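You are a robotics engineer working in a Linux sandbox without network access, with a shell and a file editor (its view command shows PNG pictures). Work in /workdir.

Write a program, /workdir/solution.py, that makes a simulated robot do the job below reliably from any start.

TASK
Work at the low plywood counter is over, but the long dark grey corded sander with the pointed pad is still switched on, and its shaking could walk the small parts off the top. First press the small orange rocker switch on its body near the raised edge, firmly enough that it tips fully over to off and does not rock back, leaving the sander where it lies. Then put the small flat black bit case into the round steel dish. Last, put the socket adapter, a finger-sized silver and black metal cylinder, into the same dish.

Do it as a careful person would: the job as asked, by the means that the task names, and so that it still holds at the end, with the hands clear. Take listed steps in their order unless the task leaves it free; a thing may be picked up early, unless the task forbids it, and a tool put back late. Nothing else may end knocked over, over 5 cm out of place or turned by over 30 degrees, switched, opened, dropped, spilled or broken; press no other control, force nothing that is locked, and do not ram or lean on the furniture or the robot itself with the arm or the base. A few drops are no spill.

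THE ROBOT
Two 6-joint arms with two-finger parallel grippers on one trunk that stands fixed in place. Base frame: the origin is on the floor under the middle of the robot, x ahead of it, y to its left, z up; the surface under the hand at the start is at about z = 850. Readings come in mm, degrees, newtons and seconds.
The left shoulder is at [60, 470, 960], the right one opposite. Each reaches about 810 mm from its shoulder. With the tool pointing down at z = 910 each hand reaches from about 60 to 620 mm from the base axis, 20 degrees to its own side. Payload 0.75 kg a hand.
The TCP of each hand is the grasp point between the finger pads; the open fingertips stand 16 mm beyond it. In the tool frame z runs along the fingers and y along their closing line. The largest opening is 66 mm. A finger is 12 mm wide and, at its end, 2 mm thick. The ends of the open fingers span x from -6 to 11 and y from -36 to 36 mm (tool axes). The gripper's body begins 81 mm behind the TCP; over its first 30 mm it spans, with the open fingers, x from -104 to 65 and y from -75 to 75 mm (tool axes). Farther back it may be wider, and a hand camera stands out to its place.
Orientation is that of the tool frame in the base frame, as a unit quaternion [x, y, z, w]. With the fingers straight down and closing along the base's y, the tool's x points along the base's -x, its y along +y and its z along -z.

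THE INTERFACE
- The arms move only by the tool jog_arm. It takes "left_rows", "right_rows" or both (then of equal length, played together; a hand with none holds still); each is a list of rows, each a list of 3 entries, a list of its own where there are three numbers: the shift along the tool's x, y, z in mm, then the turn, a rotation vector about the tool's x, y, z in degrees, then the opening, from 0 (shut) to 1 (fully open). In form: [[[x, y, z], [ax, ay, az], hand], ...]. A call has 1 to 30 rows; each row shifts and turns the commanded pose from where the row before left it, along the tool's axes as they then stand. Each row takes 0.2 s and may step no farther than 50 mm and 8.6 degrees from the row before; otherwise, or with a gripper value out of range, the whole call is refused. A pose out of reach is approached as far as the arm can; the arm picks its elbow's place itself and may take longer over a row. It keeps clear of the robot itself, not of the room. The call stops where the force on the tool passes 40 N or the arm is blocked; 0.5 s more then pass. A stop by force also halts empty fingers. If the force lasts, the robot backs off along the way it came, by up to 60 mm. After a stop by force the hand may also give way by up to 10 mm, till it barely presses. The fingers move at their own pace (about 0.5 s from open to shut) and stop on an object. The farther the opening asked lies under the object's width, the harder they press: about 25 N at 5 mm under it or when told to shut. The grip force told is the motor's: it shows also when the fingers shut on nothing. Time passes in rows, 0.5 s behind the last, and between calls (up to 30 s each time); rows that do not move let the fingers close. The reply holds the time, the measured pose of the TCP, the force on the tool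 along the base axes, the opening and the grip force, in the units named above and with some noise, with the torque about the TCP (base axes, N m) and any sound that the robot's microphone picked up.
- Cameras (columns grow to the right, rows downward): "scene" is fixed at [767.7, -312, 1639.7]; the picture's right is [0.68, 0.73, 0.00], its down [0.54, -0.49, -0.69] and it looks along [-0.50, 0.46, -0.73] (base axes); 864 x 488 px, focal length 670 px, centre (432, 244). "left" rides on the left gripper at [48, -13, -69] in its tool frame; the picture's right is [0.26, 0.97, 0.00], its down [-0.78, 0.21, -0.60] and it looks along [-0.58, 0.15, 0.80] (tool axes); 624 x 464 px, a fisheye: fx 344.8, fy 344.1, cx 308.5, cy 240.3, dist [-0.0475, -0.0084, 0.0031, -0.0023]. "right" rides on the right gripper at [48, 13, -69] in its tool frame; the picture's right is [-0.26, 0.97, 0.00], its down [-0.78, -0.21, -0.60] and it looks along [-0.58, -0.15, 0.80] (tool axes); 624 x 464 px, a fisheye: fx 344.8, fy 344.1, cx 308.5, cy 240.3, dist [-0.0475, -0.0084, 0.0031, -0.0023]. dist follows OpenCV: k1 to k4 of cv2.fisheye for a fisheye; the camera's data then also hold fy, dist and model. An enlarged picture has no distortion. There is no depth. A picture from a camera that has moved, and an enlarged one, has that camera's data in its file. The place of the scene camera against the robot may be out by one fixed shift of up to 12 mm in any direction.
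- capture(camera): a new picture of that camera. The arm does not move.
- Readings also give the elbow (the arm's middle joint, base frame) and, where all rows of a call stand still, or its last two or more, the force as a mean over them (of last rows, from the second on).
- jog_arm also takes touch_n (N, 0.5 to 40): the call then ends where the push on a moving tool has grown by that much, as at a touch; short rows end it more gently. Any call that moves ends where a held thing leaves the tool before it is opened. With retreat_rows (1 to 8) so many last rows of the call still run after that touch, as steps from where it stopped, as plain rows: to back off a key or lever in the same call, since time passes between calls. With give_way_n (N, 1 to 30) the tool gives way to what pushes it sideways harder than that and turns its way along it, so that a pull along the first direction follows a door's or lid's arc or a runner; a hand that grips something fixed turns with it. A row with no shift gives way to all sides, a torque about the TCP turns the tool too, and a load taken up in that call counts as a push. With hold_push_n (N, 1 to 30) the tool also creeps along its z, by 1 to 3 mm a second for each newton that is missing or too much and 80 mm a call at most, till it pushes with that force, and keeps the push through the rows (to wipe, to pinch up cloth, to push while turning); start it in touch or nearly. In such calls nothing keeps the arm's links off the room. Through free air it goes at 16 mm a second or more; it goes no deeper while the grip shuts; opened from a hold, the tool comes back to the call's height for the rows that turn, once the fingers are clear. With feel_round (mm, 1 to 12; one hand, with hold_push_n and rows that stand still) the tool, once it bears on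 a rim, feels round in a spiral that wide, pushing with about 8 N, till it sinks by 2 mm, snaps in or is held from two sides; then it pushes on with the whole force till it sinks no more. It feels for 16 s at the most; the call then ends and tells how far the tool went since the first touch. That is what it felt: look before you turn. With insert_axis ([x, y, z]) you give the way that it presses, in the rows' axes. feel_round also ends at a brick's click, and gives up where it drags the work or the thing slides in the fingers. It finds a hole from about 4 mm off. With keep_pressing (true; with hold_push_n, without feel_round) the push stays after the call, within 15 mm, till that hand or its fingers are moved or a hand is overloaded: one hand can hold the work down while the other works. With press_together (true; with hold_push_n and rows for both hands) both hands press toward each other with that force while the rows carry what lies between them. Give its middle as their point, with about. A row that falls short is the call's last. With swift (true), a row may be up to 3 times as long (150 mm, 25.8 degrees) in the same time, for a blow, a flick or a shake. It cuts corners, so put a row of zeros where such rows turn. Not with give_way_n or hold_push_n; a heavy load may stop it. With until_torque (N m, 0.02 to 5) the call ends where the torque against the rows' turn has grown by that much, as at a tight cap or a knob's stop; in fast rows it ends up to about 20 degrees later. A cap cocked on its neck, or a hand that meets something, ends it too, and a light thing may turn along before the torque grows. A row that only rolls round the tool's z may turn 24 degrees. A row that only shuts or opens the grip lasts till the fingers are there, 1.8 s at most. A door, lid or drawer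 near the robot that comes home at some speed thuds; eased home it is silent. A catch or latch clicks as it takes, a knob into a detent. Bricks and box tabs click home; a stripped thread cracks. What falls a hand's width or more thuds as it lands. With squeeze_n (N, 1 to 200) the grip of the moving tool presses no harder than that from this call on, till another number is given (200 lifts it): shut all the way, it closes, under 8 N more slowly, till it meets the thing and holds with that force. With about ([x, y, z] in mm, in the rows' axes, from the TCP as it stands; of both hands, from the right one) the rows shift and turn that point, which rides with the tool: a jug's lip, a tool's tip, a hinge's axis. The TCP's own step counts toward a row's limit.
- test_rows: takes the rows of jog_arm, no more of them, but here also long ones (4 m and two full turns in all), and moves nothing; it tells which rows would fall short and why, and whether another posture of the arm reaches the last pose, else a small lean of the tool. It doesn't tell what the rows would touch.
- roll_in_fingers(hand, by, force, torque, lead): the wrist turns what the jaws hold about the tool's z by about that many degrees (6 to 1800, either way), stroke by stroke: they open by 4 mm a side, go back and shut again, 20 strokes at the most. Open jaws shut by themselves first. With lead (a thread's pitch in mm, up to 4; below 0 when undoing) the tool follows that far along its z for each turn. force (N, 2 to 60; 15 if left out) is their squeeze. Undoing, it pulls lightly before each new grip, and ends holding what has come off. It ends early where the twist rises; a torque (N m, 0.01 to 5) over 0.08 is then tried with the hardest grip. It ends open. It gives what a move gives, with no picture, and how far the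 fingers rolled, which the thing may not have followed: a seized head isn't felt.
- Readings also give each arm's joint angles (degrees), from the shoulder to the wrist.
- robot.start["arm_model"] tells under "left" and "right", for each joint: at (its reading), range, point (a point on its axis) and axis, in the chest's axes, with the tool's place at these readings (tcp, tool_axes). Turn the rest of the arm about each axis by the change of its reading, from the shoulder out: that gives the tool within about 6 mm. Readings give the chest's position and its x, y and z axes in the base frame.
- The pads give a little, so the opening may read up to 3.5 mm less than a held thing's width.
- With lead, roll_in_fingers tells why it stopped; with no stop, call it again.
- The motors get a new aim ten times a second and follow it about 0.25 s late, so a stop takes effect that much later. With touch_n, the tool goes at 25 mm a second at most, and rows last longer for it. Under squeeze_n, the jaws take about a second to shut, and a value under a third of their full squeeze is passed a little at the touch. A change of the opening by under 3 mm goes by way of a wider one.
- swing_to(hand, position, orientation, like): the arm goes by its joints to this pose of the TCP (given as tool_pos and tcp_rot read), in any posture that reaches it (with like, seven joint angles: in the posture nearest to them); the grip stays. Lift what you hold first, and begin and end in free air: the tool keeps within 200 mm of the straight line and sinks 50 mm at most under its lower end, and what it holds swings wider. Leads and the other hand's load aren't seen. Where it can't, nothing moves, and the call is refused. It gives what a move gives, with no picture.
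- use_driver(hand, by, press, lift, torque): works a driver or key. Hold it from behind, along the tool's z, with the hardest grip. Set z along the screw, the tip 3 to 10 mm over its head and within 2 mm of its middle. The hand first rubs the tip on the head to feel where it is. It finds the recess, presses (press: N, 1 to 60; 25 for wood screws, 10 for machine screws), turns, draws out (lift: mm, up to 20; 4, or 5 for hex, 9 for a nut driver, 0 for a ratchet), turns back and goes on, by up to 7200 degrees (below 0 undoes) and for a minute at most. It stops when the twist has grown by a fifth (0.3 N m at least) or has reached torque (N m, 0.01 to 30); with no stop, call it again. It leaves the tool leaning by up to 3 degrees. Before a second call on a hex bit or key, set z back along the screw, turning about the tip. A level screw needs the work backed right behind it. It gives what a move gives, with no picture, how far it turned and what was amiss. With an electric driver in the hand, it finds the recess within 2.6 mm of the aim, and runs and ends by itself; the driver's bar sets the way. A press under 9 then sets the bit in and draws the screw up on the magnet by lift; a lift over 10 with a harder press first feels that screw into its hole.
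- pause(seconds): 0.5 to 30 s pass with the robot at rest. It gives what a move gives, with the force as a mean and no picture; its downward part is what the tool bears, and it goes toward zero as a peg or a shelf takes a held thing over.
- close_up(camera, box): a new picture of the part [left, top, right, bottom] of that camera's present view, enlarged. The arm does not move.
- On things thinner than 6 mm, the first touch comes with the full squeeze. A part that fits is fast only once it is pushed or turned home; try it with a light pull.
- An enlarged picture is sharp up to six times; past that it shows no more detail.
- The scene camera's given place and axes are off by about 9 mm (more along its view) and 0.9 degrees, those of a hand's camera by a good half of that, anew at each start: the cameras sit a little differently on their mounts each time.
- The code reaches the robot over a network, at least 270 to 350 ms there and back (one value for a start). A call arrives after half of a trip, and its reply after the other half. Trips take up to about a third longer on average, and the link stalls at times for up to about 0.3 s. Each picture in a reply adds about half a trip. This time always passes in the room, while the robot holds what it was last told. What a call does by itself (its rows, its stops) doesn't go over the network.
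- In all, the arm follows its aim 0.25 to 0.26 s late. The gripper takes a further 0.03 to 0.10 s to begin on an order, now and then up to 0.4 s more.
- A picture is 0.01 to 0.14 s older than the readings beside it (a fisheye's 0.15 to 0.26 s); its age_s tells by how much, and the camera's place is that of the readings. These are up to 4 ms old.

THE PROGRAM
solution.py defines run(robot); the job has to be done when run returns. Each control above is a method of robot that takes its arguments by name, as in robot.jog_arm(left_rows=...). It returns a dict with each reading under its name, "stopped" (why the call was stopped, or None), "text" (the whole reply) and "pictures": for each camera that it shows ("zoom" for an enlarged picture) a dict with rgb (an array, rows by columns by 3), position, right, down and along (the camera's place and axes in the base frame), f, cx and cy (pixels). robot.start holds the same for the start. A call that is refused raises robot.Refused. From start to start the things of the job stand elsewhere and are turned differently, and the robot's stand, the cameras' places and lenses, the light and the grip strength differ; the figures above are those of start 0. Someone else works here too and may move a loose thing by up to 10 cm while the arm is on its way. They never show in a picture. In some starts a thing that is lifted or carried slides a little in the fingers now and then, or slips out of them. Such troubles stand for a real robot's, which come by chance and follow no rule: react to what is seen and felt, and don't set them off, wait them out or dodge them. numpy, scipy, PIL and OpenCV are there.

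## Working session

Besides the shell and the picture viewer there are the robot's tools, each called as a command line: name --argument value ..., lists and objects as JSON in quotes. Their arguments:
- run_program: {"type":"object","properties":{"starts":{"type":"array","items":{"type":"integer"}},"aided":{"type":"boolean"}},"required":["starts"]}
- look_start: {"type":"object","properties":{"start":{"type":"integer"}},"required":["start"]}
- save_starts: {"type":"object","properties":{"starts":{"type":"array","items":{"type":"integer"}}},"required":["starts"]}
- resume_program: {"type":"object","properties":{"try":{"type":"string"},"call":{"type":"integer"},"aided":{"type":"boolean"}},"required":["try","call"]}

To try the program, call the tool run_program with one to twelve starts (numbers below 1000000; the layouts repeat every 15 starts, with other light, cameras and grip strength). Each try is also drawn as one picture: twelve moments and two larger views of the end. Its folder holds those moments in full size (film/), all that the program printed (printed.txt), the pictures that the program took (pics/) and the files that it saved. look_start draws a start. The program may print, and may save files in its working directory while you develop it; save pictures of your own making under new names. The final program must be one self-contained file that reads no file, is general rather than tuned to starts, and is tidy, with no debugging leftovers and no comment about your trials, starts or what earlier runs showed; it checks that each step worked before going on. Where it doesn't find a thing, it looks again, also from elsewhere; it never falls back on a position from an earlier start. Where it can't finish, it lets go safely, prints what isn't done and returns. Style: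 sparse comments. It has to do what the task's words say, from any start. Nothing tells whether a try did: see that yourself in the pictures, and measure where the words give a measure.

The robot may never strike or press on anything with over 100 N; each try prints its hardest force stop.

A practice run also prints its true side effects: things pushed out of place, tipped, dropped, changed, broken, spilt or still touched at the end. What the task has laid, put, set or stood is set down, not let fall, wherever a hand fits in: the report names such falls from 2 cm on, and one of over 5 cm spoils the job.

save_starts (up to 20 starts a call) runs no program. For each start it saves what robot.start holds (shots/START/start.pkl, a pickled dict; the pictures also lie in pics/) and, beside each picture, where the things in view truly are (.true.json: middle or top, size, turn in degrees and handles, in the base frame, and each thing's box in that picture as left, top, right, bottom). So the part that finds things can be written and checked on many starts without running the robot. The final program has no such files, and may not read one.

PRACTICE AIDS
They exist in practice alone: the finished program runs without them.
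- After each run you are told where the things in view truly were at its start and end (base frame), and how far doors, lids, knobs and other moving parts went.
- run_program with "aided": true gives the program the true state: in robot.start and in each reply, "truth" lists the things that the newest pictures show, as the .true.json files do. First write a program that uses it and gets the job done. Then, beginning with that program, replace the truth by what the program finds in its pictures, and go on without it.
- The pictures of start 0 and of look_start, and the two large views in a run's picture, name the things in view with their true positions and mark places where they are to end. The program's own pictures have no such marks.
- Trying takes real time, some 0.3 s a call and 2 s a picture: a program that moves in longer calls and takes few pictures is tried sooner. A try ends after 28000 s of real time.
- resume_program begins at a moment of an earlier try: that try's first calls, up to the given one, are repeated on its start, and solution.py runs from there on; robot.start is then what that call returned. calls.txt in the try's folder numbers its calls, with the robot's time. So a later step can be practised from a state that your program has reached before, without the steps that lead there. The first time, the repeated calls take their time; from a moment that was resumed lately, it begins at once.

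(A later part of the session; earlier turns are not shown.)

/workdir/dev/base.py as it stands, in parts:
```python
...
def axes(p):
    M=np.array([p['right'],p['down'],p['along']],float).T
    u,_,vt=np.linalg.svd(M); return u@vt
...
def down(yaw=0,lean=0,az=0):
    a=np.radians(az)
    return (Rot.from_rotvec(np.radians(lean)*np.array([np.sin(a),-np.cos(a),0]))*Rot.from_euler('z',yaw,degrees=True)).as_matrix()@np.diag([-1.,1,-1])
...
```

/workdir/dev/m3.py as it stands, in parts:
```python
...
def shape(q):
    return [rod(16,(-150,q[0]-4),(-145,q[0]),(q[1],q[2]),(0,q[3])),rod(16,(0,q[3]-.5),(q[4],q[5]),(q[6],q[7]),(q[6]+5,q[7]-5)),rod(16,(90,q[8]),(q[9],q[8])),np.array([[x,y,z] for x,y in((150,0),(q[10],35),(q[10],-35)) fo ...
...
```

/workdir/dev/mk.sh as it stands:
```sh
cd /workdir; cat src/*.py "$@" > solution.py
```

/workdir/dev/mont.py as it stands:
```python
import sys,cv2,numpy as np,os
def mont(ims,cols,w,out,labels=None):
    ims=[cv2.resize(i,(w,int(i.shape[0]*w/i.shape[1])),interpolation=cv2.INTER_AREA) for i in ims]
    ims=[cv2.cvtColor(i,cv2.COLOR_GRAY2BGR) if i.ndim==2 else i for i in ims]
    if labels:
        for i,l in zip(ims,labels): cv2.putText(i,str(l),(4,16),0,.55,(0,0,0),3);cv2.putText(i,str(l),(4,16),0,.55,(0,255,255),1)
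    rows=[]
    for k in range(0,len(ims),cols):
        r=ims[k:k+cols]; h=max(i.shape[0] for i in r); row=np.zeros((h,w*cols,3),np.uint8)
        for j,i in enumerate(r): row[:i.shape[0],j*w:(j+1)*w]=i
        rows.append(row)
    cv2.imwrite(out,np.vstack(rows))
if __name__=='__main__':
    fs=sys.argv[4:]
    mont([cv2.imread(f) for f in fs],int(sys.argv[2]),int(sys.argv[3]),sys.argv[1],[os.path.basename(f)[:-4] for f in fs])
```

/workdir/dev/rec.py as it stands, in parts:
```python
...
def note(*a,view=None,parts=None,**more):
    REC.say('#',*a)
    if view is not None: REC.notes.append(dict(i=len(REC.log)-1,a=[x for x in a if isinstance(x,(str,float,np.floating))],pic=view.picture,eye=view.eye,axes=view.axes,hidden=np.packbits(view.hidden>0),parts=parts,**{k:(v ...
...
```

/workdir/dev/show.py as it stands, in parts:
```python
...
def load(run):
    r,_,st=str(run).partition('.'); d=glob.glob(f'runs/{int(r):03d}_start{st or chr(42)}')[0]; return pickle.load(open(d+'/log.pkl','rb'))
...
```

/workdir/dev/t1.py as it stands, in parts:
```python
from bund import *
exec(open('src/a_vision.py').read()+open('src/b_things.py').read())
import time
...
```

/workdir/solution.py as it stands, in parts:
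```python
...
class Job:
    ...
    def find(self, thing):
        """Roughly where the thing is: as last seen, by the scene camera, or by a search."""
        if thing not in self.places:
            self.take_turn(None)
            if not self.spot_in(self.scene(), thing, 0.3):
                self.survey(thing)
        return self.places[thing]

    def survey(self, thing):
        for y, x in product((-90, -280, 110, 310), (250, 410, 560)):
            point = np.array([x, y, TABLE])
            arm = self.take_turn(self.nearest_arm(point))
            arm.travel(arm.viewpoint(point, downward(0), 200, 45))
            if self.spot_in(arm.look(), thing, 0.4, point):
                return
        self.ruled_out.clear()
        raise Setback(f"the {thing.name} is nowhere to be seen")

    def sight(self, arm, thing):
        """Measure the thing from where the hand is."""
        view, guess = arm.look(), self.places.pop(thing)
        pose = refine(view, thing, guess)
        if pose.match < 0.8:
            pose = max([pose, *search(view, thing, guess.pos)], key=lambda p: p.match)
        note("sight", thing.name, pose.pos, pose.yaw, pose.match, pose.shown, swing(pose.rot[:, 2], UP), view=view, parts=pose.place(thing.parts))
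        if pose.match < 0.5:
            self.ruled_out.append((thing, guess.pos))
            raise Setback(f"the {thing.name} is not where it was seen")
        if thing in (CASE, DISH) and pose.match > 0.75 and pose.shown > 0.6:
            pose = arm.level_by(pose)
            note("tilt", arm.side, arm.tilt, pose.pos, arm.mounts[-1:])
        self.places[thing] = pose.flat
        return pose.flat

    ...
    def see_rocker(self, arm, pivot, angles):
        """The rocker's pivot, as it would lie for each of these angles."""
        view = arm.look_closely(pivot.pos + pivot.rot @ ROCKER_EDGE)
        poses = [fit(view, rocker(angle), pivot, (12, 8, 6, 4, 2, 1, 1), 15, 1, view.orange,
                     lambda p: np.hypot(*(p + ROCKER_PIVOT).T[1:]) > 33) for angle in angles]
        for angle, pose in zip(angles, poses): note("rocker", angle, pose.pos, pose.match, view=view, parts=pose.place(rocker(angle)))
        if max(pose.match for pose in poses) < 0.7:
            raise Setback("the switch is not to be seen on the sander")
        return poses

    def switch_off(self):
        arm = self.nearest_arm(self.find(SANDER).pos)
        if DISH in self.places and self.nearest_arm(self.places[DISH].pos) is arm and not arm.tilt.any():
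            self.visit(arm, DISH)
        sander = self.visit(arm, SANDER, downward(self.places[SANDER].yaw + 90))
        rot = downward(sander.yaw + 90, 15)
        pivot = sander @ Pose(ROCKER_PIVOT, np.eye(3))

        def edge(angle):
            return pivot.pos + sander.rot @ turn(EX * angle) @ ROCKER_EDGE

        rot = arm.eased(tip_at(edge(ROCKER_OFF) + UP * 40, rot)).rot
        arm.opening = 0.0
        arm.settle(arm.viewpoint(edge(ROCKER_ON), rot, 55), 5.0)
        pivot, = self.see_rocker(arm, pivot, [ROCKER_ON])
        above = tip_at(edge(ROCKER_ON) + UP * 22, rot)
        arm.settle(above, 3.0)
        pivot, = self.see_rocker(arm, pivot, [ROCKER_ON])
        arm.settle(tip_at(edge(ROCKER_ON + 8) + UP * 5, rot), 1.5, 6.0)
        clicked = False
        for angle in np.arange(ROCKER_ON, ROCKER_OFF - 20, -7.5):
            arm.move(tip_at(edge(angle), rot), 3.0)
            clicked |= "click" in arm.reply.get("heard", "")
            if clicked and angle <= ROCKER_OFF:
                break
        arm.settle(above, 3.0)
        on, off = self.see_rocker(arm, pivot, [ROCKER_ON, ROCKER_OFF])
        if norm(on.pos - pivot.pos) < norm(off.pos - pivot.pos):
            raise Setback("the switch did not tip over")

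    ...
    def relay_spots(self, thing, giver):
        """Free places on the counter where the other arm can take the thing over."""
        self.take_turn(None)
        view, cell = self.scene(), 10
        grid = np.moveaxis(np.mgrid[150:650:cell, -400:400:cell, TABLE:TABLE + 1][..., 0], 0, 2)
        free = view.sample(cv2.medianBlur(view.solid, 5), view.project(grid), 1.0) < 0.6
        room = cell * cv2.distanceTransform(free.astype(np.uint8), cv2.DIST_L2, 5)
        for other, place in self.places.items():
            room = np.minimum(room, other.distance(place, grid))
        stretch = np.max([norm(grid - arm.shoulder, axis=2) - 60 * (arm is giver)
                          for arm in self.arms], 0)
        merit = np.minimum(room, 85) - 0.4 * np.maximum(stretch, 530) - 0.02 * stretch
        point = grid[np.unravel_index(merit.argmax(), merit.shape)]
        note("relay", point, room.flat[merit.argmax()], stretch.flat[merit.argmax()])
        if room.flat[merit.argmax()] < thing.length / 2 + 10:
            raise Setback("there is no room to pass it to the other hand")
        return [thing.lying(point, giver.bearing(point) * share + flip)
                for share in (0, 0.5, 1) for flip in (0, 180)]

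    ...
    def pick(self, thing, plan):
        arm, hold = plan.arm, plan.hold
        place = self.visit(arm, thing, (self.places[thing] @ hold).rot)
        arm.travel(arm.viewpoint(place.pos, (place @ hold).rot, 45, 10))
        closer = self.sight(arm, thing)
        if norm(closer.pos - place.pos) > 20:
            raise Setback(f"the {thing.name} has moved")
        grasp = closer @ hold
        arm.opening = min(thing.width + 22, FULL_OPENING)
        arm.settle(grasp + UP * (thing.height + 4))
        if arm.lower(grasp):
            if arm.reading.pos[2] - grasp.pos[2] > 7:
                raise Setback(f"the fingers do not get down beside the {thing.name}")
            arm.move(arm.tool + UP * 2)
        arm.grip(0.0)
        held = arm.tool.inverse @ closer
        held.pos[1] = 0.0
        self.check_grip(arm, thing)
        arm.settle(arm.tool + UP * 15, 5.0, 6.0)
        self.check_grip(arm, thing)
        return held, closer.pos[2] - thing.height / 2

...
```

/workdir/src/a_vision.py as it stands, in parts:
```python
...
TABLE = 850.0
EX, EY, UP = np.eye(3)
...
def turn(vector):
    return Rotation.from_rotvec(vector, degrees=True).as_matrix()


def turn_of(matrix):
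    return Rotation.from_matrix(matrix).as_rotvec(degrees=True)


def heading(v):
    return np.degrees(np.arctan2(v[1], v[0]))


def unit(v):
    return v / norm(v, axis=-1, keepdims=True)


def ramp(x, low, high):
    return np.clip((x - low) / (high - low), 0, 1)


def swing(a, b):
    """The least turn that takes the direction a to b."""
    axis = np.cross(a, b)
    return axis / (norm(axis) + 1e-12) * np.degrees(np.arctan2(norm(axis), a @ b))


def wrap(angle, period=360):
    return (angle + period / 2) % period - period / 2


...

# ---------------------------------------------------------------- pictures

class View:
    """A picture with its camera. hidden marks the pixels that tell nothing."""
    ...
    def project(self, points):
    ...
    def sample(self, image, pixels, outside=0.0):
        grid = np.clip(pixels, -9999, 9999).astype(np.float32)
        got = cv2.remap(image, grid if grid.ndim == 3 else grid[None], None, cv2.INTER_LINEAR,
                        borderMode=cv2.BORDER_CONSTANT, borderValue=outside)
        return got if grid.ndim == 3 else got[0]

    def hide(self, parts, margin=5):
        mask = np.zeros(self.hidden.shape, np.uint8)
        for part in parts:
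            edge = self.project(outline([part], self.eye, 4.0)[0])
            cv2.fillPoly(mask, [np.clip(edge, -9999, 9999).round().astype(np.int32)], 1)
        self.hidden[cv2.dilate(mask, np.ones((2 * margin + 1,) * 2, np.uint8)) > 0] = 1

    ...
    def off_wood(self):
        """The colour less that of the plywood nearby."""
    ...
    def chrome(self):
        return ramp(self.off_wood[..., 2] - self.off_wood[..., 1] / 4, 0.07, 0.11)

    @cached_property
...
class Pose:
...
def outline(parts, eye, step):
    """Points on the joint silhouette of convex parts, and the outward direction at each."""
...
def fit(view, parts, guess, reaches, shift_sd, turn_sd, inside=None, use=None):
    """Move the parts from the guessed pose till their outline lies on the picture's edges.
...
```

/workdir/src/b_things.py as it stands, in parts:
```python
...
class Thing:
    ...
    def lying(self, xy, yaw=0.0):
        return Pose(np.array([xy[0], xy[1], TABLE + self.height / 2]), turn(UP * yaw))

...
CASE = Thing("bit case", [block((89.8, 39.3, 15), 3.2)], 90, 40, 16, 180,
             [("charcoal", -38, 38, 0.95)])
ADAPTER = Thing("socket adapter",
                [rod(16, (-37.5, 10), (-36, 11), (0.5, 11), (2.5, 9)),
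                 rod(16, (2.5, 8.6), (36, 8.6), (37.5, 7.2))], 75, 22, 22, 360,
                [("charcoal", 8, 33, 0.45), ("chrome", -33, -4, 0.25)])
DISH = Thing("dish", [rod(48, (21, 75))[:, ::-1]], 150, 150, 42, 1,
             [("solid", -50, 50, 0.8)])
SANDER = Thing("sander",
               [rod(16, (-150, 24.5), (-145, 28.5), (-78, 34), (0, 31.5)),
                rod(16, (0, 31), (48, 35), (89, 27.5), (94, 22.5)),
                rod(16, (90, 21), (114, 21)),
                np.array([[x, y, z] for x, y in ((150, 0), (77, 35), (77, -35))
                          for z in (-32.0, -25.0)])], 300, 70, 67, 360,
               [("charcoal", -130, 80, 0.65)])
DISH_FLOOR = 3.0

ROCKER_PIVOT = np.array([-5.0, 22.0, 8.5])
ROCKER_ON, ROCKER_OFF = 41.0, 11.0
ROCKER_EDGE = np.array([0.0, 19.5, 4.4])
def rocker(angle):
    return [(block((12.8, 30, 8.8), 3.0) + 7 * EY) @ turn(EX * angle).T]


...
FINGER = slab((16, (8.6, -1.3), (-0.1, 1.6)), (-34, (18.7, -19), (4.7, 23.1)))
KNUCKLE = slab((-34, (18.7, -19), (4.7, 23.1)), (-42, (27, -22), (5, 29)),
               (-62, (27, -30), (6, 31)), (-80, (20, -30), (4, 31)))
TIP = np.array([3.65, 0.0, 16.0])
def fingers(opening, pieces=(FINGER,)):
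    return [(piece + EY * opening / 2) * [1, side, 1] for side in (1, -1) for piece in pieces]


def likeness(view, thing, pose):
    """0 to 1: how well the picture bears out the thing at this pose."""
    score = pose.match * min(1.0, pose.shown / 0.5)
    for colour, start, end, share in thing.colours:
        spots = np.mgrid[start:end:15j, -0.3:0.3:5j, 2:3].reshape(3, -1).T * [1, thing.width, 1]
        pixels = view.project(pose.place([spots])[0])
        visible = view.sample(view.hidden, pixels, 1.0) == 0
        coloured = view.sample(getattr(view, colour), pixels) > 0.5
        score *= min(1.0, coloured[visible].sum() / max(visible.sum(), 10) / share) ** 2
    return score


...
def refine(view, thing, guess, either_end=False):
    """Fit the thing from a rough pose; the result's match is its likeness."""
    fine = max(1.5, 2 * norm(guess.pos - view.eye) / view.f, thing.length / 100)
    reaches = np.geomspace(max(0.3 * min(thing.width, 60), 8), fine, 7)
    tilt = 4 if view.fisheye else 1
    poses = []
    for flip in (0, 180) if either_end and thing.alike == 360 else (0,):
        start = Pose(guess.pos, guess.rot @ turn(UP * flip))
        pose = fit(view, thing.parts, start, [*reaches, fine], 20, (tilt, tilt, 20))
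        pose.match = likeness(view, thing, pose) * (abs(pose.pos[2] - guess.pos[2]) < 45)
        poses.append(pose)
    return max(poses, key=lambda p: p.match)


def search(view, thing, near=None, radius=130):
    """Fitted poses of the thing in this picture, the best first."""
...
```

View /workdir/dev/v.png

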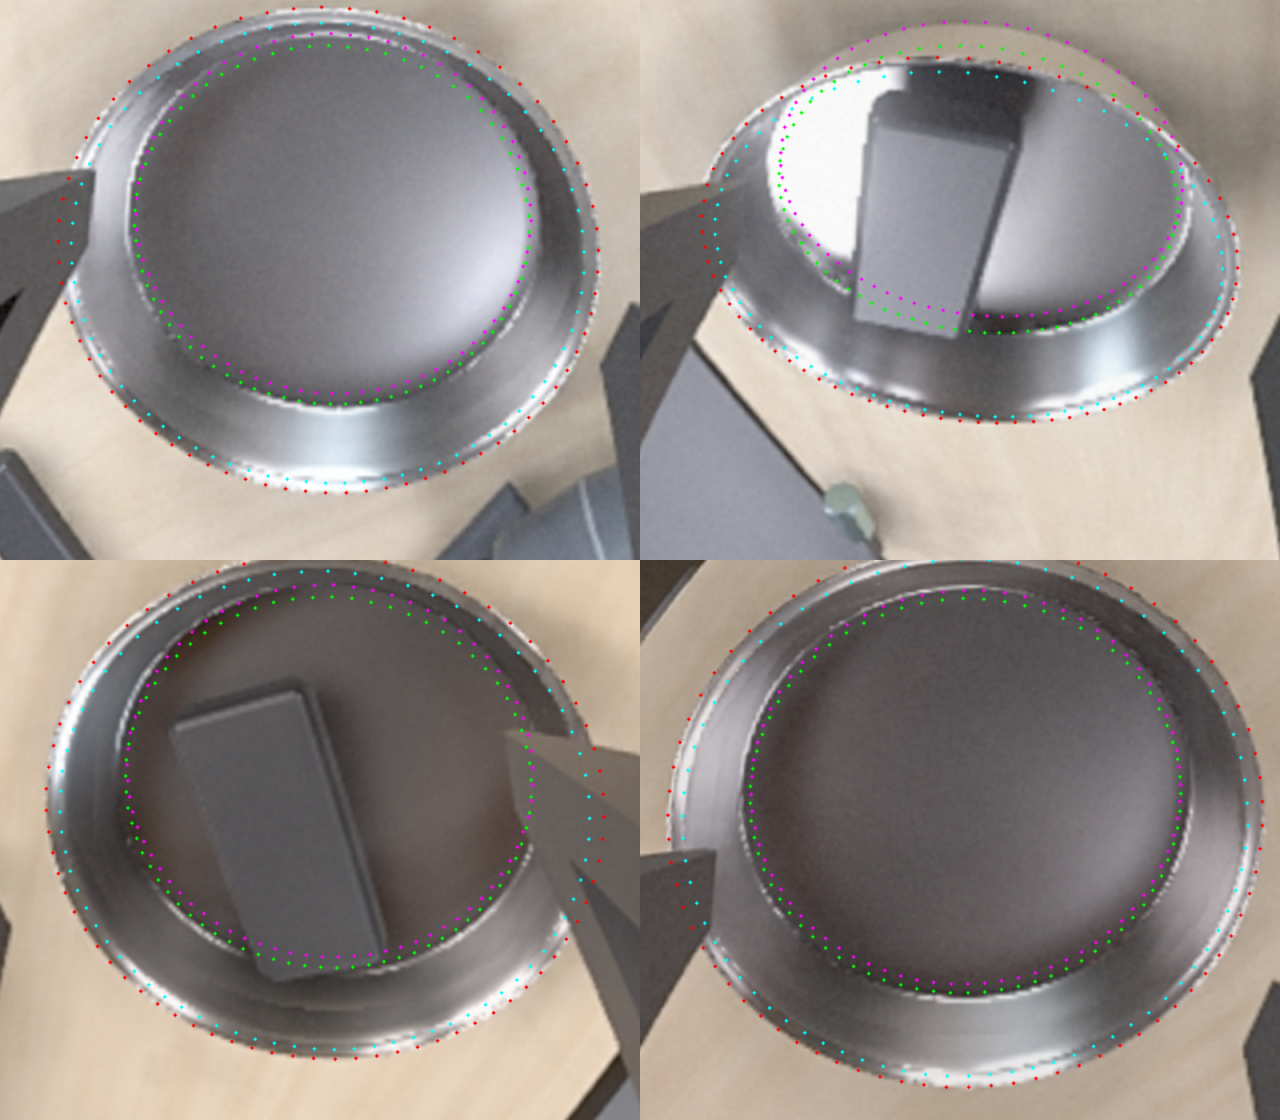

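```bash
cd /workdir; python3 - <<'E'
s=open('src/a_vision.py').read()
s=s.replace('''        return ramp(self.off_wood[..., 2] - self.off_wood[..., 1] / 4, 0.07, 0.11)
''','''        light, warmth, green = cv2.split(self.off_wood)
        return np.maximum(ramp(green - warmth / 4, 0.07, 0.11), (light > 0) & (warmth < -0.12))
''')
open('src/a_vision.py','w').write(s)

s=open('src/b_things.py').read()
s=s.replace('DISH_FLOOR = 3.0','DISH_FLOOR = 14.0')
s=s.replace('''    score = pose.match * min(1.0, pose.shown / 0.5)
''','''    coloured = 1.0
''').replace('''        coloured = view.sample(getattr(view, colour), pixels) > 0.5
        score *= min(1.0, coloured[visible].sum() / max(visible.sum(), 10) / share) ** 2
    return score
''','''        right = view.sample(getattr(view, colour), pixels) > 0.5
        coloured *= min(1.0, right[visible].sum() / max(visible.sum(), 10) / share) ** 2
    if view.fisheye:    # from near, the outline tells more than colours that mirror the room
        coloured = 0.65 + 0.35 * coloured
    return pose.match * min(1.0, pose.shown / 0.35) * coloured
''')
s=s.replace("tilt = 4 if view.fisheye else 1","tilt = 7 if view.fisheye else 1")
s+='''

def search_dish(view, thing, dish):
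    """The thing's likeliest pose in the dish. Steel takes any colour, so only edges count."""
    level = dish.pos + UP * (DISH_FLOOR + (thing.height - DISH.height) / 2)
    grid = np.moveaxis(np.mgrid[-85:86, -85:86, 0:1][..., 0], 0, 2)
    radius = norm(grid, axis=2)
    pixels = view.project(grid + level)
    plan = view.sample(view.colour, pixels)
    slope = sum(unit_step * cv2.Sobel(plan, -1, *order, scale=1 / 8)
                for unit_step, order in ((1, (0, 1)), (1j, (1, 0))))
    edges = (slope ** 2).sum(2)
    grain = np.median(abs(edges)[radius < 55])
    clear = cv2.dilate(view.sample(view.hidden, pixels, 1.0), np.ones((3, 3))) == 0
    edges = clear * edges / (abs(edges) + 3 * grain + 5e-5)
    edges = [cv2.GaussianBlur(part.astype(np.float32), (0, 0), 1.0)
             for part in (edges.real, edges.imag)]
    best = Pose(level, np.eye(3))
    for yaw in range(0, thing.alike, 4):
        pose = Pose(level, turn(UP * yaw))
        points, normals = outline(pose.place(thing.parts), view.eye, 1.5)
        ray = points - view.eye
        flat = view.eye + ray * (level[2] - view.eye[2]) / ray[:, 2:] - level
        cells = np.clip(flat[:, :2].round().astype(int) + 65, 0, 130)
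        facing = unit(normals[:, :2]) @ [1, 1j]
        sides = []
        for side in (flat @ pose.rot[:, 1] > 0, flat @ pose.rot[:, 1] < 0):
            kernel = np.zeros((131, 131), np.complex64)
            np.add.at(kernel, tuple(cells[side].T), facing[side] ** 2 / side.sum())
            sides.append(sum(cv2.filter2D(part, -1, weights, borderType=cv2.BORDER_CONSTANT)
                             for part, weights in zip(edges, (kernel.real, kernel.imag))))
        score = np.minimum(*sides)
        for end in (-0.5, 0.5):
            score[norm(grid + end * thing.length * pose.rot[:, 0], axis=2) > 66] = 0
        if score.max() > best.match:
            best = Pose(level + grid.reshape(-1, 3)[score.argmax()], pose.rot, score.max())
    return best
'''
open('src/b_things.py','w').write(s)
E
cat > src/c_arm.py <<'E'


# ---------------------------------------------------------------- the arms

class Setback(Exception):
    """A step did not work out."""


UPPER_ARM, FOREARM, HAND = 306.0, 300.0, 200.0
EASY_REACH, FULL_REACH = 570.0, 594.0     # from shoulder to wrist
FULL_OPENING = 66.0
TRAVEL_HEIGHT = TABLE + 125
# How far a joint's command must lead it, backward and forward, to overcome its friction.
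LEAD = np.array([[-0.05, -1.3, -0.5, -0.2, -0.25, -0.2], [0.05, 0.5, 0.4, 0.2, 0.25, 0.2]])


def downward(yaw, pitch=0.0):
    """Fingers down, leaning toward yaw by pitch, with the hand camera behind them."""
    return turn(UP * yaw) @ turn(-EY * pitch) @ np.diag([-1.0, 1.0, -1.0])


def tip_at(point, rot):
    return Pose(point - rot @ TIP, rot)


class Arm:
    def __init__(self, robot, side):
        self.robot, self.side = robot, side
        self.shoulder = np.array([60.0, 470.0 if side == "left" else -470.0, 960.0])
        self.tilt = np.zeros(3)     # of the true hand against its reading, in the arm's plane
        self.mounts = []            # measured offsets of the hand camera
        self.load = None            # the thing in the fingers
        self.held = None            # its pose in the tool's frame
        self.opening = FULL_OPENING
        self.read(robot.start)
        self.aim, self.aim_known = self.joints(self.reading), True

    def read(self, reply):
        self.reading = Pose(np.array(reply[f"{self.side}_tool_pos"], float),
                            Rotation.from_quat(reply[f"{self.side}_tcp_rot"]).as_matrix())
        self.width = reply[f"{self.side}_grip_width"]
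        self.force = reply[f"{self.side}_force"]
        self.heard = reply.get("heard") or ""

    def bearing(self, point):
        return heading(point - self.shoulder)

    def skew(self, point):
        return turn(turn(UP * self.bearing(point)) @ self.tilt)

    @property
    def tool(self):
        return Pose(self.reading.pos, self.skew(self.reading.pos) @ self.reading.rot)

    def as_read(self, pose):
        return Pose(pose.pos, self.skew(pose.pos).T @ pose.rot)

    def wrist(self, pose):
        return pose.pos - HAND * pose.rot[:, 2] - self.shoulder

    def joints(self, pose):
        wrist = self.wrist(pose)
        cosine = (wrist @ wrist - UPPER_ARM ** 2 - FOREARM ** 2) / (2 * UPPER_ARM * FOREARM)
        bend = np.arccos(np.clip(cosine, -1, 1))
        dip = -np.arcsin(unit(wrist)[2]) - np.arctan2(FOREARM * np.sin(bend),
                                                      UPPER_ARM + FOREARM * np.cos(bend))
        dip, bend = np.degrees([dip, bend])
        forearm = turn(UP * heading(wrist)) @ turn(EY * (dip + bend))
        hand = Rotation.from_matrix(forearm.T @ pose.rot @ turn(EY * -90))
        return np.r_[heading(wrist), dip, bend, hand.as_euler("XYX", degrees=True)]

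    def pose_at(self, joints):
        upper = turn(UP * joints[0]) @ turn(EY * joints[1])
        fore = upper @ turn(EY * joints[2])
        hand = fore @ Rotation.from_euler("XYX", joints[3:], degrees=True).as_matrix()
        return Pose(self.shoulder + (UPPER_ARM * upper + FOREARM * fore + HAND * hand)[:, 0],
                    hand @ turn(EY * 90))

    def strain(self, pose):
        """0 where the pose is easy to reach, 1 at the arm's limits."""
        pose = self.as_read(pose)
        wrist, joints = self.wrist(pose), self.joints(pose)
        return max(0, (norm(wrist) - EASY_REACH) / (FULL_REACH - EASY_REACH),
                   (180 - norm(wrist[:2])) / 40, (joints[4] - 112) / 10, (abs(joints[5]) - 95) / 70)

    def leaning(self, rot, point, pose_for):
        """The pose for this rotation, with the fingers leaning outward as far as reach asks."""
        across = turn(UP * self.bearing(point)) @ -EY
        poses = []
        for lean in range(0, 46, 2):
            poses.append(pose_for(turn(across * lean) @ rot))
            if norm(self.wrist(self.as_read(poses[-1]))) < FULL_REACH - 8 and self.strain(poses[-1]) < 1:
                return poses[-1]
        raise Setback(f"it is out of the {self.side} arm's reach")

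    def eased(self, pose):
        if self.strain(pose) < 1:
            return pose
        return self.leaning(pose.rot, pose.pos, lambda rot: Pose(pose.pos, rot))

    def viewpoint(self, point, rot, distance, behind=0.0):
        """A pose from which the hand camera sees the point that far beyond the fingertips."""
        return self.leaning(rot, point, lambda r: tip_at(point + r @ [behind, 0, -distance], r))

    def jog(self, rows):
        for first in range(0, len(rows), 30):
            reply = self.robot.jog_arm(**{f"{self.side}_rows": rows[first:first + 30]})
            self.read(reply)
            if reply["stopped"]:
                self.aim, self.aim_known = self.joints(self.reading), False
                raise Setback(f"the {self.side} arm was stopped: {reply['stopped']}")
        if self.load and self.width < self.load.width / 2:
            raise Setback(f"the {self.load.name} is not in the fingers")

    def grip(self, opening):
        self.opening = min(opening, FULL_OPENING)
        self.jog([[[0, 0, 0], [0, 0, 0], self.opening / FULL_OPENING]] * 2)

    def move(self, goal, step=25.0):
        """Go straight to the goal, with the joints' friction fed forward."""
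        start, goal = self.reading, self.as_read(goal)
        first, last = self.joints(start), self.joints(goal)
        shift, lean = goal.pos - start.pos, swing(start.rot[:, 2], goal.rot[:, 2])
        spin = abs(last[5] - first[5] - last[0] + first[0])
        shares = np.linspace(0, 1, 2 + int(max(norm(shift) / step, (norm(lean) + spin) / 4)))
        path = np.array([self.joints(Pose(start.pos + s * shift, turn(s * lean) @ start.rot))
                         for s in shares])
        path[:, 5] = first[5] + shares * (last[5] - first[5])
        lead, rows = self.aim - first, []
        for change in np.diff(path, axis=0):
            before, led = self.pose_at(self.aim), lead
            lead = np.clip(led + np.clip(8 * change, -1.8, 1.8),
                           np.minimum(LEAD[0], led), np.maximum(LEAD[1], led))
            self.aim = self.aim + change + lead - led
            row = before.inverse @ self.pose_at(self.aim)
            rows.append([row.pos.tolist(), turn_of(row.rot).tolist(), self.opening / FULL_OPENING])
        self.jog(rows)
        if not self.aim_known and abs(last - first)[1:3].min() > 3:
            self.aim, self.aim_known = self.joints(self.reading) + np.clip(lead, *LEAD), True

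    def settle(self, goal, within=2.5, step=15.0):
        for _ in range(4):
            if (norm(self.reading.pos - goal.pos) < within
                    and norm(turn_of(self.tool.rot @ goal.rot.T)) < 2.5):
                break
            self.move(goal, step)

    def lower(self, goal):
        """Go down in short steps; True if something bears the hand before it gets there."""
        for _ in range(30):
            left = self.reading.pos[2] - goal.pos[2]
            if left < 1.2:
                return False
            stage = self.eased(goal + UP * (left - left / np.ceil(left / 7)))
            self.move(stage, 3.0)
            if self.reading.pos[2] - stage.pos[2] > 1.2 and self.force[2] > 11:
                return True
        raise Setback(f"the {self.side} hand does not come down")

    def rise(self):
        if self.reading.pos[2] < TRAVEL_HEIGHT - 15:
            self.move(self.eased(self.tool + UP * (TRAVEL_HEIGHT - self.reading.pos[2])), 15.0)

    def travel(self, goal):
        """With an empty hand: up, across and down."""
        self.rise()
        self.opening = FULL_OPENING
        self.settle(self.eased(goal + UP * max(TRAVEL_HEIGHT - goal.pos[2], 0)), 12.0, 25.0)
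        self.settle(goal, 12.0)
        if self.width < FULL_OPENING - 2:
            self.grip(FULL_OPENING)

    def park(self):
        self.travel(Pose(self.shoulder * [1, 1.1, 1] + [240, 0, 100], downward(0)))

    def own_view(self, picture):
        """A picture of this hand's camera, placed by the fingers that show in it."""
        view, hand = View(picture), self.reading
        if view.fisheye and self.width > FULL_OPENING - 1 and len(self.mounts) < 7:
            seen = max((fit(view, fingers(FULL_OPENING), hand + x * hand.rot[:, 0],
                            (8, 6, 4, 2, 1, 1), 8, 0.5, use=lambda p: p[:, 2] > -25)
                        for x in (0, 6, -6)), key=lambda p: p.match)
            note("mount", self.side, (seen.pos - hand.pos) @ hand.rot, seen.match)
            if seen.match > 0.6:
                self.mounts.append((seen.pos - hand.pos) @ hand.rot)
        if self.mounts:
            view.eye = view.eye - hand.rot @ np.median(self.mounts, 0)
        skew = self.skew(hand.pos)
        view.eye, view.axes = hand.pos + skew @ (view.eye - hand.pos), skew @ view.axes
        view.hide(self.tool.place(fingers(self.width, (FINGER, KNUCKLE))))
        return view

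    def look(self):
        return self.own_view(self.robot.capture(camera=self.side)["pictures"][self.side])

    def look_closely(self, point, size=150):
        """An enlarged picture about the point."""
        lens = View(self.robot.start["pictures"][self.side])
        pixel = lens.project((self.first_reading @ self.tool.inverse).place([point])[0])
        corner = np.clip(pixel - size / 2, 0, np.array(lens.rgb.shape[1::-1]) - size - 1)
        box = [int(c) + extent for extent in (0, size) for c in corner]
        return self.own_view(self.robot.close_up(camera=self.side, box=box)["pictures"]["zoom"])

    def correct_tilt(self, fix, pose):
        """Learn that the hand is turned by fix more; gives where a pose just seen then lies."""
        hand = self.reading.pos
        tilt = self.tilt + fix @ turn(UP * self.bearing(hand))
        if norm(tilt) > 10:
            return pose
        self.tilt = tilt
        note("tilt", self.side, tilt, hand + turn(fix) @ (pose.pos - hand))
        return Pose(hand + turn(fix) @ (pose.pos - hand), pose.rot)
E
sed -i 's/^        self.aim, self.aim_known = self.joints(self.reading), True$/        self.first_reading = self.reading\n&/' src/c_arm.py
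cat > src/d_job.py <<'E'


# ---------------------------------------------------------------- the job

GRIP_POINT = {CASE: np.array([0.0, 0.0, -5.0]), ADAPTER: np.array([-8.0, 0.0, -6.5])}
OFF_CENTRE = {CASE: 14.0, ADAPTER: 31.0}    # side by side in the dish
CARRY_GAP = 14.0
HAND_UNDERSIDE = np.array([[62, -25, -62], [62, 25, -62], [45, -75, -81], [45, 75, -81.0]])


class Job:
    def __init__(self, robot):
        self.robot = robot
        self.arms = [Arm(robot, "left"), Arm(robot, "right")]
        self.active = None      # the arm that is out over the counter
        self.places = {}        # where each thing was last seen
        self.misses = []        # (thing, place) that a close look did not bear out
        self.stowed = {}        # the things in the dish, from its middle
        self.pivot = None       # of the rocker, once it has been pressed

    # ---- finding things

    def nearest_arm(self, point):
        return min(self.arms, key=lambda arm: norm(arm.shoulder - point))

    def take_turn(self, arm):
        for other in self.arms:
            if other is not arm:
                other.park()
        self.active = arm
        return arm

    def scene(self):
        return View(self.robot.capture(camera="scene")["pictures"]["scene"])

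    def spot_in(self, view, thing, least, near=None):
        for pose in search(view, thing, near, 200):
            ray = pose.pos - view.eye
            place = thing.lying(view.eye + ray * (TABLE + thing.height / 2 - view.eye[2]) / ray[2],
                                pose.yaw)
            misses = sum(t is thing and norm(p - place.pos) < 30 for t, p in self.misses)
            note("spot", thing.name, place.pos, pose.yaw, pose.match, view=view, parts=pose.place(thing.parts))
            if pose.match > least and misses < 2:
                self.places[thing] = place
                return True
        return False

    def find(self, thing):
        """Roughly where the thing is: as last seen, by the scene camera, or by a search."""
        if thing not in self.places:
            self.take_turn(None)
            if not self.spot_in(self.scene(), thing, 0.3):
                self.survey(thing)
        return self.places[thing]

    def survey(self, thing):
        for y, x in product((-90, -280, 110, 310), (250, 410, 560)):
            point = np.array([x, y, TABLE])
            arm = self.take_turn(self.nearest_arm(point))
            arm.travel(arm.viewpoint(point, downward(0), 200, 45))
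            if self.spot_in(arm.look(), thing, 0.55, point):
                return
        self.misses.clear()
        raise Setback(f"the {thing.name} is nowhere to be seen")

    def sight(self, arm, thing, view=None):
        """Measure the thing from where the hand is."""
        view, guess = view or arm.look(), self.places.pop(thing)
        if arm.load:
            view.hide((arm.tool @ arm.held).place(arm.load.parts), 10)
        pose = refine(view, thing, guess)
        if pose.match < 0.8:
            pose = max([pose, *search(view, thing, guess.pos)], key=lambda p: p.match)
        note("sight", thing.name, pose.pos, pose.yaw, pose.match, pose.shown, swing(pose.rot[:, 2], UP), view=view, parts=pose.place(thing.parts), guess=guess)
        if pose.match < 0.5:
            self.misses.append((thing, guess.pos))
            raise Setback(f"the {thing.name} is not where it was seen")
        if thing is DISH and pose.match > 0.7 and pose.shown > 0.6:
            pose = arm.correct_tilt(swing(pose.rot[:, 2], UP), pose)
        self.places[thing] = pose.flat
        return pose.flat

    def hover(self, arm, thing, rot):
        place = self.find(thing)
        self.take_turn(arm).travel(arm.viewpoint(place.pos, rot, 130, 50 if thing is DISH else 30))

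    def confirm(self, arm, name, before, now, hand_before):
        """Two looks at a thing must agree, but for a small tilt of the hand, which is learnt."""
        way = arm.reading.pos - hand_before
        drift = now.pos - before.pos
        if norm(drift) > 5 + 0.17 * norm(way) or abs(wrap(now.yaw - before.yaw, 180)) > 6:
            raise Setback(f"the {name} has moved")
        return arm.correct_tilt(swing(way - drift, way), now) if norm(way) > 60 else now

    # ---- the switch

    def see_rocker(self, arm, pivot, angles=(ROCKER_ON,)):
        """The rocker's pivot, as it would lie for each of these angles."""
        end = pivot.pos + pivot.rot @ turn(EX * 30) @ (EY * 16)
        view = arm.look_closely(end)
        count, _, stats, centres = cv2.connectedComponentsWithStats(np.uint8(view.orange > 0.5))
        if count > 1:
            off = centres[1 + stats[1:, cv2.CC_STAT_AREA].argmax()] - view.project(end)
            pivot = pivot + view.axes[:, :2] @ off * norm(end - view.eye) / view.f
        poses = [fit(view, rocker(angle), pivot, (8, 6, 4, 2, 1, 1), 15, 1, view.orange,
                     lambda p: np.hypot(*(p + ROCKER_PIVOT).T[1:]) > 33) for angle in angles]
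        for angle, pose in zip(angles, poses): note("rocker", angle, pose.pos, pose.match, view=view, parts=pose.place(rocker(angle)), guess=pivot)
        if max(pose.match for pose in poses) < 0.7:
            self.places.pop(SANDER)
            raise Setback("the switch is not to be seen on the sander")
        return [Pose(pose.pos, pivot.rot) for pose in poses]

    def switch_off(self):
        sander = self.find(SANDER)
        arm = self.nearest_arm(sander.pos)
        self.hover(arm, SANDER, downward(sander.yaw + 90))
        sander = self.sight(arm, SANDER)
        pivot, = self.see_rocker(arm, sander + sander.rot @ ROCKER_PIVOT)

        def edge(angle):
            return pivot.pos + pivot.rot @ turn(EX * angle) @ ROCKER_EDGE

        rot = arm.viewpoint(edge(ROCKER_OFF) + UP * 40, downward(sander.yaw + 90, 15), 0).rot
        arm.settle(arm.viewpoint(edge(ROCKER_ON), rot, 105), 8.0)
        pivot, = self.see_rocker(arm, pivot)
        arm.opening = 0.0
        for height in (35, 17):
            hand, above = arm.reading.pos, tip_at(edge(ROCKER_ON) + UP * height, rot)
            arm.settle(above, 4.0)
            pivot = self.confirm(arm, SANDER.name, pivot, *self.see_rocker(arm, pivot), hand)
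        arm.settle(tip_at(edge(ROCKER_ON + 8) + UP * 5, rot), 2.0, 6.0)
        clicked = False
        for angle in np.arange(ROCKER_ON, ROCKER_OFF - 20, -7.5):
            arm.move(tip_at(edge(angle), rot), 3.0)
            clicked |= "click" in arm.heard
            if clicked and angle <= ROCKER_OFF:
                break
        arm.settle(above, 3.0)
        on, off = self.see_rocker(arm, pivot, (ROCKER_ON, ROCKER_OFF))
        if norm(on.pos - pivot.pos) < norm(off.pos - pivot.pos):
            raise Setback("the switch did not tip over")

    # ---- choosing a hand, a hold and a place

    def effort(self, arm, pose):
        """How awkward it is to work at this pose; infinite if it can't be reached."""
        strain = arm.strain(pose + UP * 25)
        points = pose.place([HAND_UNDERSIDE])[0]
        tight = any(np.any((thing.distance(place, points) < 15)
                           & (points[:, 2] < TABLE + thing.height + 6))
                    for thing, place in self.places.items())
        return np.inf if strain > 1 or tight else 15 * strain + 15 * strain ** 3

    def best_spot(self, arm, hold, spots):
        return min(((self.effort(arm, spot @ hold) + rank / 4, spot)
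                    for rank, spot in enumerate(spots)), key=lambda option: option[0])

    def best_hold(self, arm, thing, spots):
        """The easiest way to take the thing to one of the spots: its cost and the tool's pose.

        A thing that lies far out and crosswise is taken askew; the fingers turn it as they shut.
        """
        best = np.inf, None
        for askew, pitch, yaw in product((0, 15, -15, 28, -28), range(0, 41, 5), (0, 180)):
            hold = tip_at(GRIP_POINT[thing] + UP * pitch / 16, downward(yaw, pitch))
            grasp = self.places[thing] @ Pose(np.zeros(3), turn(UP * askew)) @ hold
            cost = pitch + 3 * max(pitch - 25, 0) + 3 * abs(askew)
            if cost < best[0] and (cost := cost + self.effort(arm, grasp)) < best[0]:
                cost += self.best_spot(arm, hold, spots)[0]
                best = min(best, (cost, grasp), key=lambda option: option[0])
        return best

    def dish_spots(self, thing):
        """Places on the dish's floor, first those that the farther arm can serve too."""
        middle = self.find(DISH).pos
        if CASE in self.stowed:
            case = self.stowed[CASE]
            yaws, sides = [case.yaw], [1 if case.pos @ case.rot[:, 1] < 0 else -1]
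        else:
            far = max(self.arms, key=lambda arm: norm(arm.shoulder - middle))
            yaws, sides = far.bearing(middle) + np.array([0, 30, -30, 60, -60, 90]), [1, -1]
        up = DISH_FLOOR + (thing.height - DISH.height) / 2
        return [Pose(middle + turn(UP * yaw) @ [0, side * OFF_CENTRE[thing], up],
                     turn(UP * (yaw + flip))) for yaw, side, flip in product(yaws, sides, (0, 180))]

    def relay_spots(self, thing, giver):
        """A free place on the counter from where the arm by the dish can take the thing."""
        taker = self.nearest_arm(self.find(DISH).pos)
        self.take_turn(None)
        view, cell = self.scene(), 10
        grid = np.moveaxis(np.mgrid[150:650:cell, -400:400:cell, TABLE:TABLE + 1][..., 0], 0, 2)
        free = view.sample(cv2.medianBlur(view.solid, 5), view.project(grid), 1.0) < 0.6
        free |= thing.distance(self.places[thing], grid) < 25
        room = cell * cv2.distanceTransform(np.uint8(free), cv2.DIST_L2, 5)
        for other, place in self.places.items():
            if other is not thing:
                room = np.minimum(room, other.distance(place, grid))
        stretch = np.maximum(norm(grid - giver.shoulder, axis=2) - 40,
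                             norm(grid - taker.shoulder, axis=2))
        best = (np.minimum(room, 80) - 0.4 * np.maximum(stretch, 545) - 0.02 * stretch).argmax()
        point = grid.reshape(-1, 3)[best]
        note("relay", point, room.flat[best], stretch.flat[best])
        if room.flat[best] < thing.length / 2 + 10:
            raise Setback("there is no room to pass it to the other hand")
        yaw = taker.bearing(point)
        return [thing.lying(point, yaw + off + flip)
                for off in (0, 30, -30, 60, -60, 90) for flip in (0, 180)]

    def plan(self, thing):
        """The arm to use, the spots to take the thing to, and whether they are in the dish."""
        place, spots = self.find(thing), self.dish_spots(thing)
        costs = [self.best_hold(arm, thing, spots)[0] for arm in self.arms]
        note("costs", np.array(costs))
        direct = self.arms[int(np.argmin(costs))], spots, True
        if min(costs) < 50:
            return direct
        giver = self.nearest_arm(place.pos)
        spots = self.relay_spots(thing, giver)
        relay_costs = [self.best_hold(arm, thing, spots)[0] for arm in self.arms]
        note("relay costs", np.array(relay_costs))
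        if min(costs) < min(relay_costs) + 40:
            return direct
        return self.arms[int(np.argmin(relay_costs))], spots, False

    # ---- moving the small parts

    def grasp_for(self, arm, thing, spots):
        cost, grasp = self.best_hold(arm, thing, spots)
        if grasp is None:
            raise Setback(f"the {arm.side} hand can't get at the {thing.name}")
        return grasp

    def pick(self, arm, thing, spots):
        cost, grasp = self.best_hold(arm, thing, spots)
        self.hover(arm, thing, grasp.rot if grasp else downward(arm.bearing(self.places[thing].pos)))
        place = self.sight(arm, thing)
        hold = place.inverse @ self.grasp_for(arm, thing, spots)
        note("hold", arm.side, np.degrees(np.arccos(-hold.rot[2, 2])), heading(hold.rot[:, 1]))
        for distance, behind in ((50, 15), (thing.height / 2 + 13, 0)):
            hand = arm.reading.pos
            arm.settle(arm.viewpoint(place.pos, (place @ hold).rot, distance, behind), 4.0)
            place = self.confirm(arm, thing.name, place, self.sight(arm, thing), hand)
            self.places[thing] = place
        sides = place.place([np.outer([-0.5, 0.5], EY * thing.width)])[0]
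        room = min((other.distance(at, sides).min() for other, at in self.places.items()
                    if other is not thing), default=50)
        arm.grip(thing.width + 2 * np.clip(room - 8, 5, 13))
        grasp = place @ hold
        arm.settle(arm.eased(grasp + UP * (thing.height + 3)), 3.0)
        if arm.lower(grasp):
            if arm.reading.pos[2] - grasp.pos[2] > 8:
                raise Setback(f"the fingers do not get down beside the {thing.name}")
            arm.move(arm.tool + UP * 1.5)
        arm.load, arm.held = thing, arm.tool.inverse @ place
        arm.grip(0.0)
        arm.settle(arm.eased(arm.tool + UP * CARRY_GAP), 6.0, 5.0)
        view = arm.look()
        along = heading(arm.tool.rot[:, 1]) + 90
        guess = Pose(arm.tool.place([arm.held.pos * [1, 0, 1]])[0],
                     turn(UP * (place.yaw + wrap(along - place.yaw, 180))))
        seen = refine(view, thing, guess)
        note("held", (arm.tool.inverse @ seen).pos, arm.held.pos, seen.match, seen.shown, swing(seen.rot[:, 2], UP), view=view, parts=seen.place(thing.parts), guess=guess)
        arm.held = arm.tool.inverse @ (seen.flat if seen.match > 0.6 else guess)

    def carry(self, arm, spot, ground):
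        """Take the load over the spot, only as high as the things on the way require."""
        thing, start = arm.load, arm.tool @ arm.held
        way = np.linspace(start.pos, spot.pos, 30)
        tallest = max((other.height for other, place in self.places.items() if other is not thing
                       and other.distance(place, way).min() < thing.length / 2 + 12), default=0)
        height = ground + tallest + CARRY_GAP + thing.height / 2
        if start.pos[2] < height:
            arm.settle(arm.eased(arm.tool + UP * (height - start.pos[2])), 5.0)
        arm.settle(arm.eased(spot @ arm.held.inverse + UP * (height - spot.pos[2])), 3.5)

    def set_down(self, arm, spot):
        thing, goal = arm.load, spot @ arm.held.inverse
        borne = arm.lower(goal + UP * -12)
        note("borne", borne, arm.reading.pos - goal.pos)
        if arm.reading.pos[2] - goal.pos[2] > CASE.height + 6:
            raise Setback(f"the {thing.name} catches on something")
        self.places[thing] = (arm.tool @ arm.held).flat
        arm.load = None
        arm.grip(arm.width + 9)
        arm.rise()

    def lay_in_dish(self, arm):
        for _ in range(5):
            dish = self.places[DISH]
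            cost, spot = self.best_spot(arm, arm.held.inverse, self.dish_spots(arm.load))
            if cost == np.inf:
                break
            self.carry(arm, spot, dish.pos[2] - DISH.height / 2)
            try:
                drift = self.sight(arm, DISH).pos - dish.pos
            except Setback:
                if not self.spot_in(self.scene(), DISH, 0.3):
                    raise
                continue
            if norm(drift) < 8:
                return self.set_down(arm, spot + drift)
        raise Setback(f"the {arm.side} hand can't get over the dish")

    def look_into_dish(self, arm, things, yaw=0.0):
        """The poses, from the dish's middle, of those of the things that show in it."""
        self.hover(arm, DISH, downward(arm.bearing(self.find(DISH).pos) + yaw))
        view, found = arm.look(), {}
        dish = self.sight(arm, DISH, view)
        view = arm.own_view(view.picture)
        for thing in (CASE, ADAPTER):
            pose = search_dish(view, thing, dish)
            note("inside", thing.name, str(thing in things), pose.pos - dish.pos, pose.yaw, pose.match, view=view, parts=pose.place(thing.parts), dish=dish)
            if pose.match > 0.3 and thing in things:
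                found[thing] = pose + -dish.pos
                view.hide(pose.place(thing.parts))
        return found

    def lies_in_dish(self, thing):
        """Whether the thing, last seen at the dish, is in it."""
        place = self.places.get(thing)
        if place is None or DISH.distance(self.find(DISH), place.pos) > 40:
            return False
        arm = self.active or self.nearest_arm(place.pos)
        for yaw in (0, 60):
            self.stowed.update(self.look_into_dish(arm, [*self.stowed, thing], yaw))
            if thing in self.stowed:
                del self.places[thing]
                return True
        return False

    def stow(self, thing):
        for _ in range(4):
            if self.lies_in_dish(thing):
                return
            arm, spots, in_dish = self.plan(thing)
            if in_dish:
                self.stowed.update(self.look_into_dish(arm, list(self.stowed)))
                spots = self.dish_spots(thing)
            self.pick(arm, thing, spots)
            if in_dish:
                self.lay_in_dish(arm)
            else:
                spot = self.best_spot(arm, arm.held.inverse, spots)[1]
                spot.pos[2] = self.places[thing].pos[2]
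                self.carry(arm, spot, spot.pos[2] - thing.height / 2)
                self.set_down(arm, spot)
        raise Setback(f"the {thing.name} does not stay in the dish")

    def let_go(self):
        """After a setback: lay a load back where it was, or note where it slipped out."""
        for arm in self.arms:
            thing = arm.load
            if thing and arm.width > thing.width / 2:
                spot = self.places[thing]
                self.carry(arm, spot, spot.pos[2] - thing.height / 2)
                self.set_down(arm, spot)
            elif thing:
                lost = arm.tool @ arm.held
                self.places[thing], arm.load = thing.lying(lost.pos, lost.yaw), None
            arm.rise()

    def persist(self, step, tries):
        for _ in range(tries):
            try:
                self.let_go()
                step()
                return True
            except (Setback, self.robot.Refused) as setback:
                note("SETBACK", setback)
                print(f"Setback: {setback}")
        return False


def run(robot):
    job = Job(robot)
    view = View(robot.start["pictures"]["scene"])
    for thing in (SANDER, CASE, DISH, ADAPTER):
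        job.spot_in(view, thing, 0.6)
    steps = {"switch the sander off": job.switch_off,
             "put the bit case into the dish": lambda: job.stow(CASE),
             "put the socket adapter into the dish": lambda: job.stow(ADAPTER)}
    for name, step in list(steps.items()):
        if not job.persist(step, 4):
            break
        del steps[name]
    job.persist(lambda: job.take_turn(None), 3)
    print("Not done: " + "; ".join(steps) if steps else "Done.")
E
sh dev/mk.sh dev/rec.py; cat > dev/d2.py <<'E'
from show import *
import time
ims=[];lab=[]
for run,i in(('7.0',3),('7.0',56),('7.11',59),('7.8',4)):
    n=[n for n in load(run)[1] if n['i']==i][0]; v=view(n); P=n['parts'][0]; c=P.mean(0); d=Pose(c-21*UP,np.eye(3))
    for t in CASE,ADAPTER:
        t0=time.time(); p=search_dish(v,t,d); print(run,i,t.name,p.pos-d.pos,p.yaw,p.match,time.time()-t0)
        if p.match>.3: v.hide(p.place(t.parts))
E
python3 dev/d2.py
```

```text
7.0 3 bit case [28. 25.  1.] 116.00000000000001 0.24692807 0.4272904396057129
7.0 3 socket adapter [13. 29.  4.] 124.0 0.22553958 0.8233683109283447
7.0 56 bit case [-14.   3.   1.] 68.00000000000001 0.64174825 0.4207744598388672
7.0 56 socket adapter [ 12. -41.   4.] 31.999999999999993 0.20034748 0.8383266925811768
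7.11 59 bit case [ 5. 17.  1.] 119.99999999999999 0.68623585 0.421856164932251
7.11 59 socket adapter [-32.  -5.   4.] 119.99999999999999 0.21510285 0.8493754863739014
7.8 4 bit case [-5. 14.  1.] 19.999999999999996 0.18389739 0.42212581634521484
7.8 4 socket adapter [-19. -44.   4.] 152.0 0.229271 0.8419475555419922
```

```bash
cd /workdir; sed -i 's/pose.match > 0.3 and thing in things/pose.match > 0.36 and thing in things/' src/d_job.py; sh dev/mk.sh dev/rec.py
```

```text
(no output)
```

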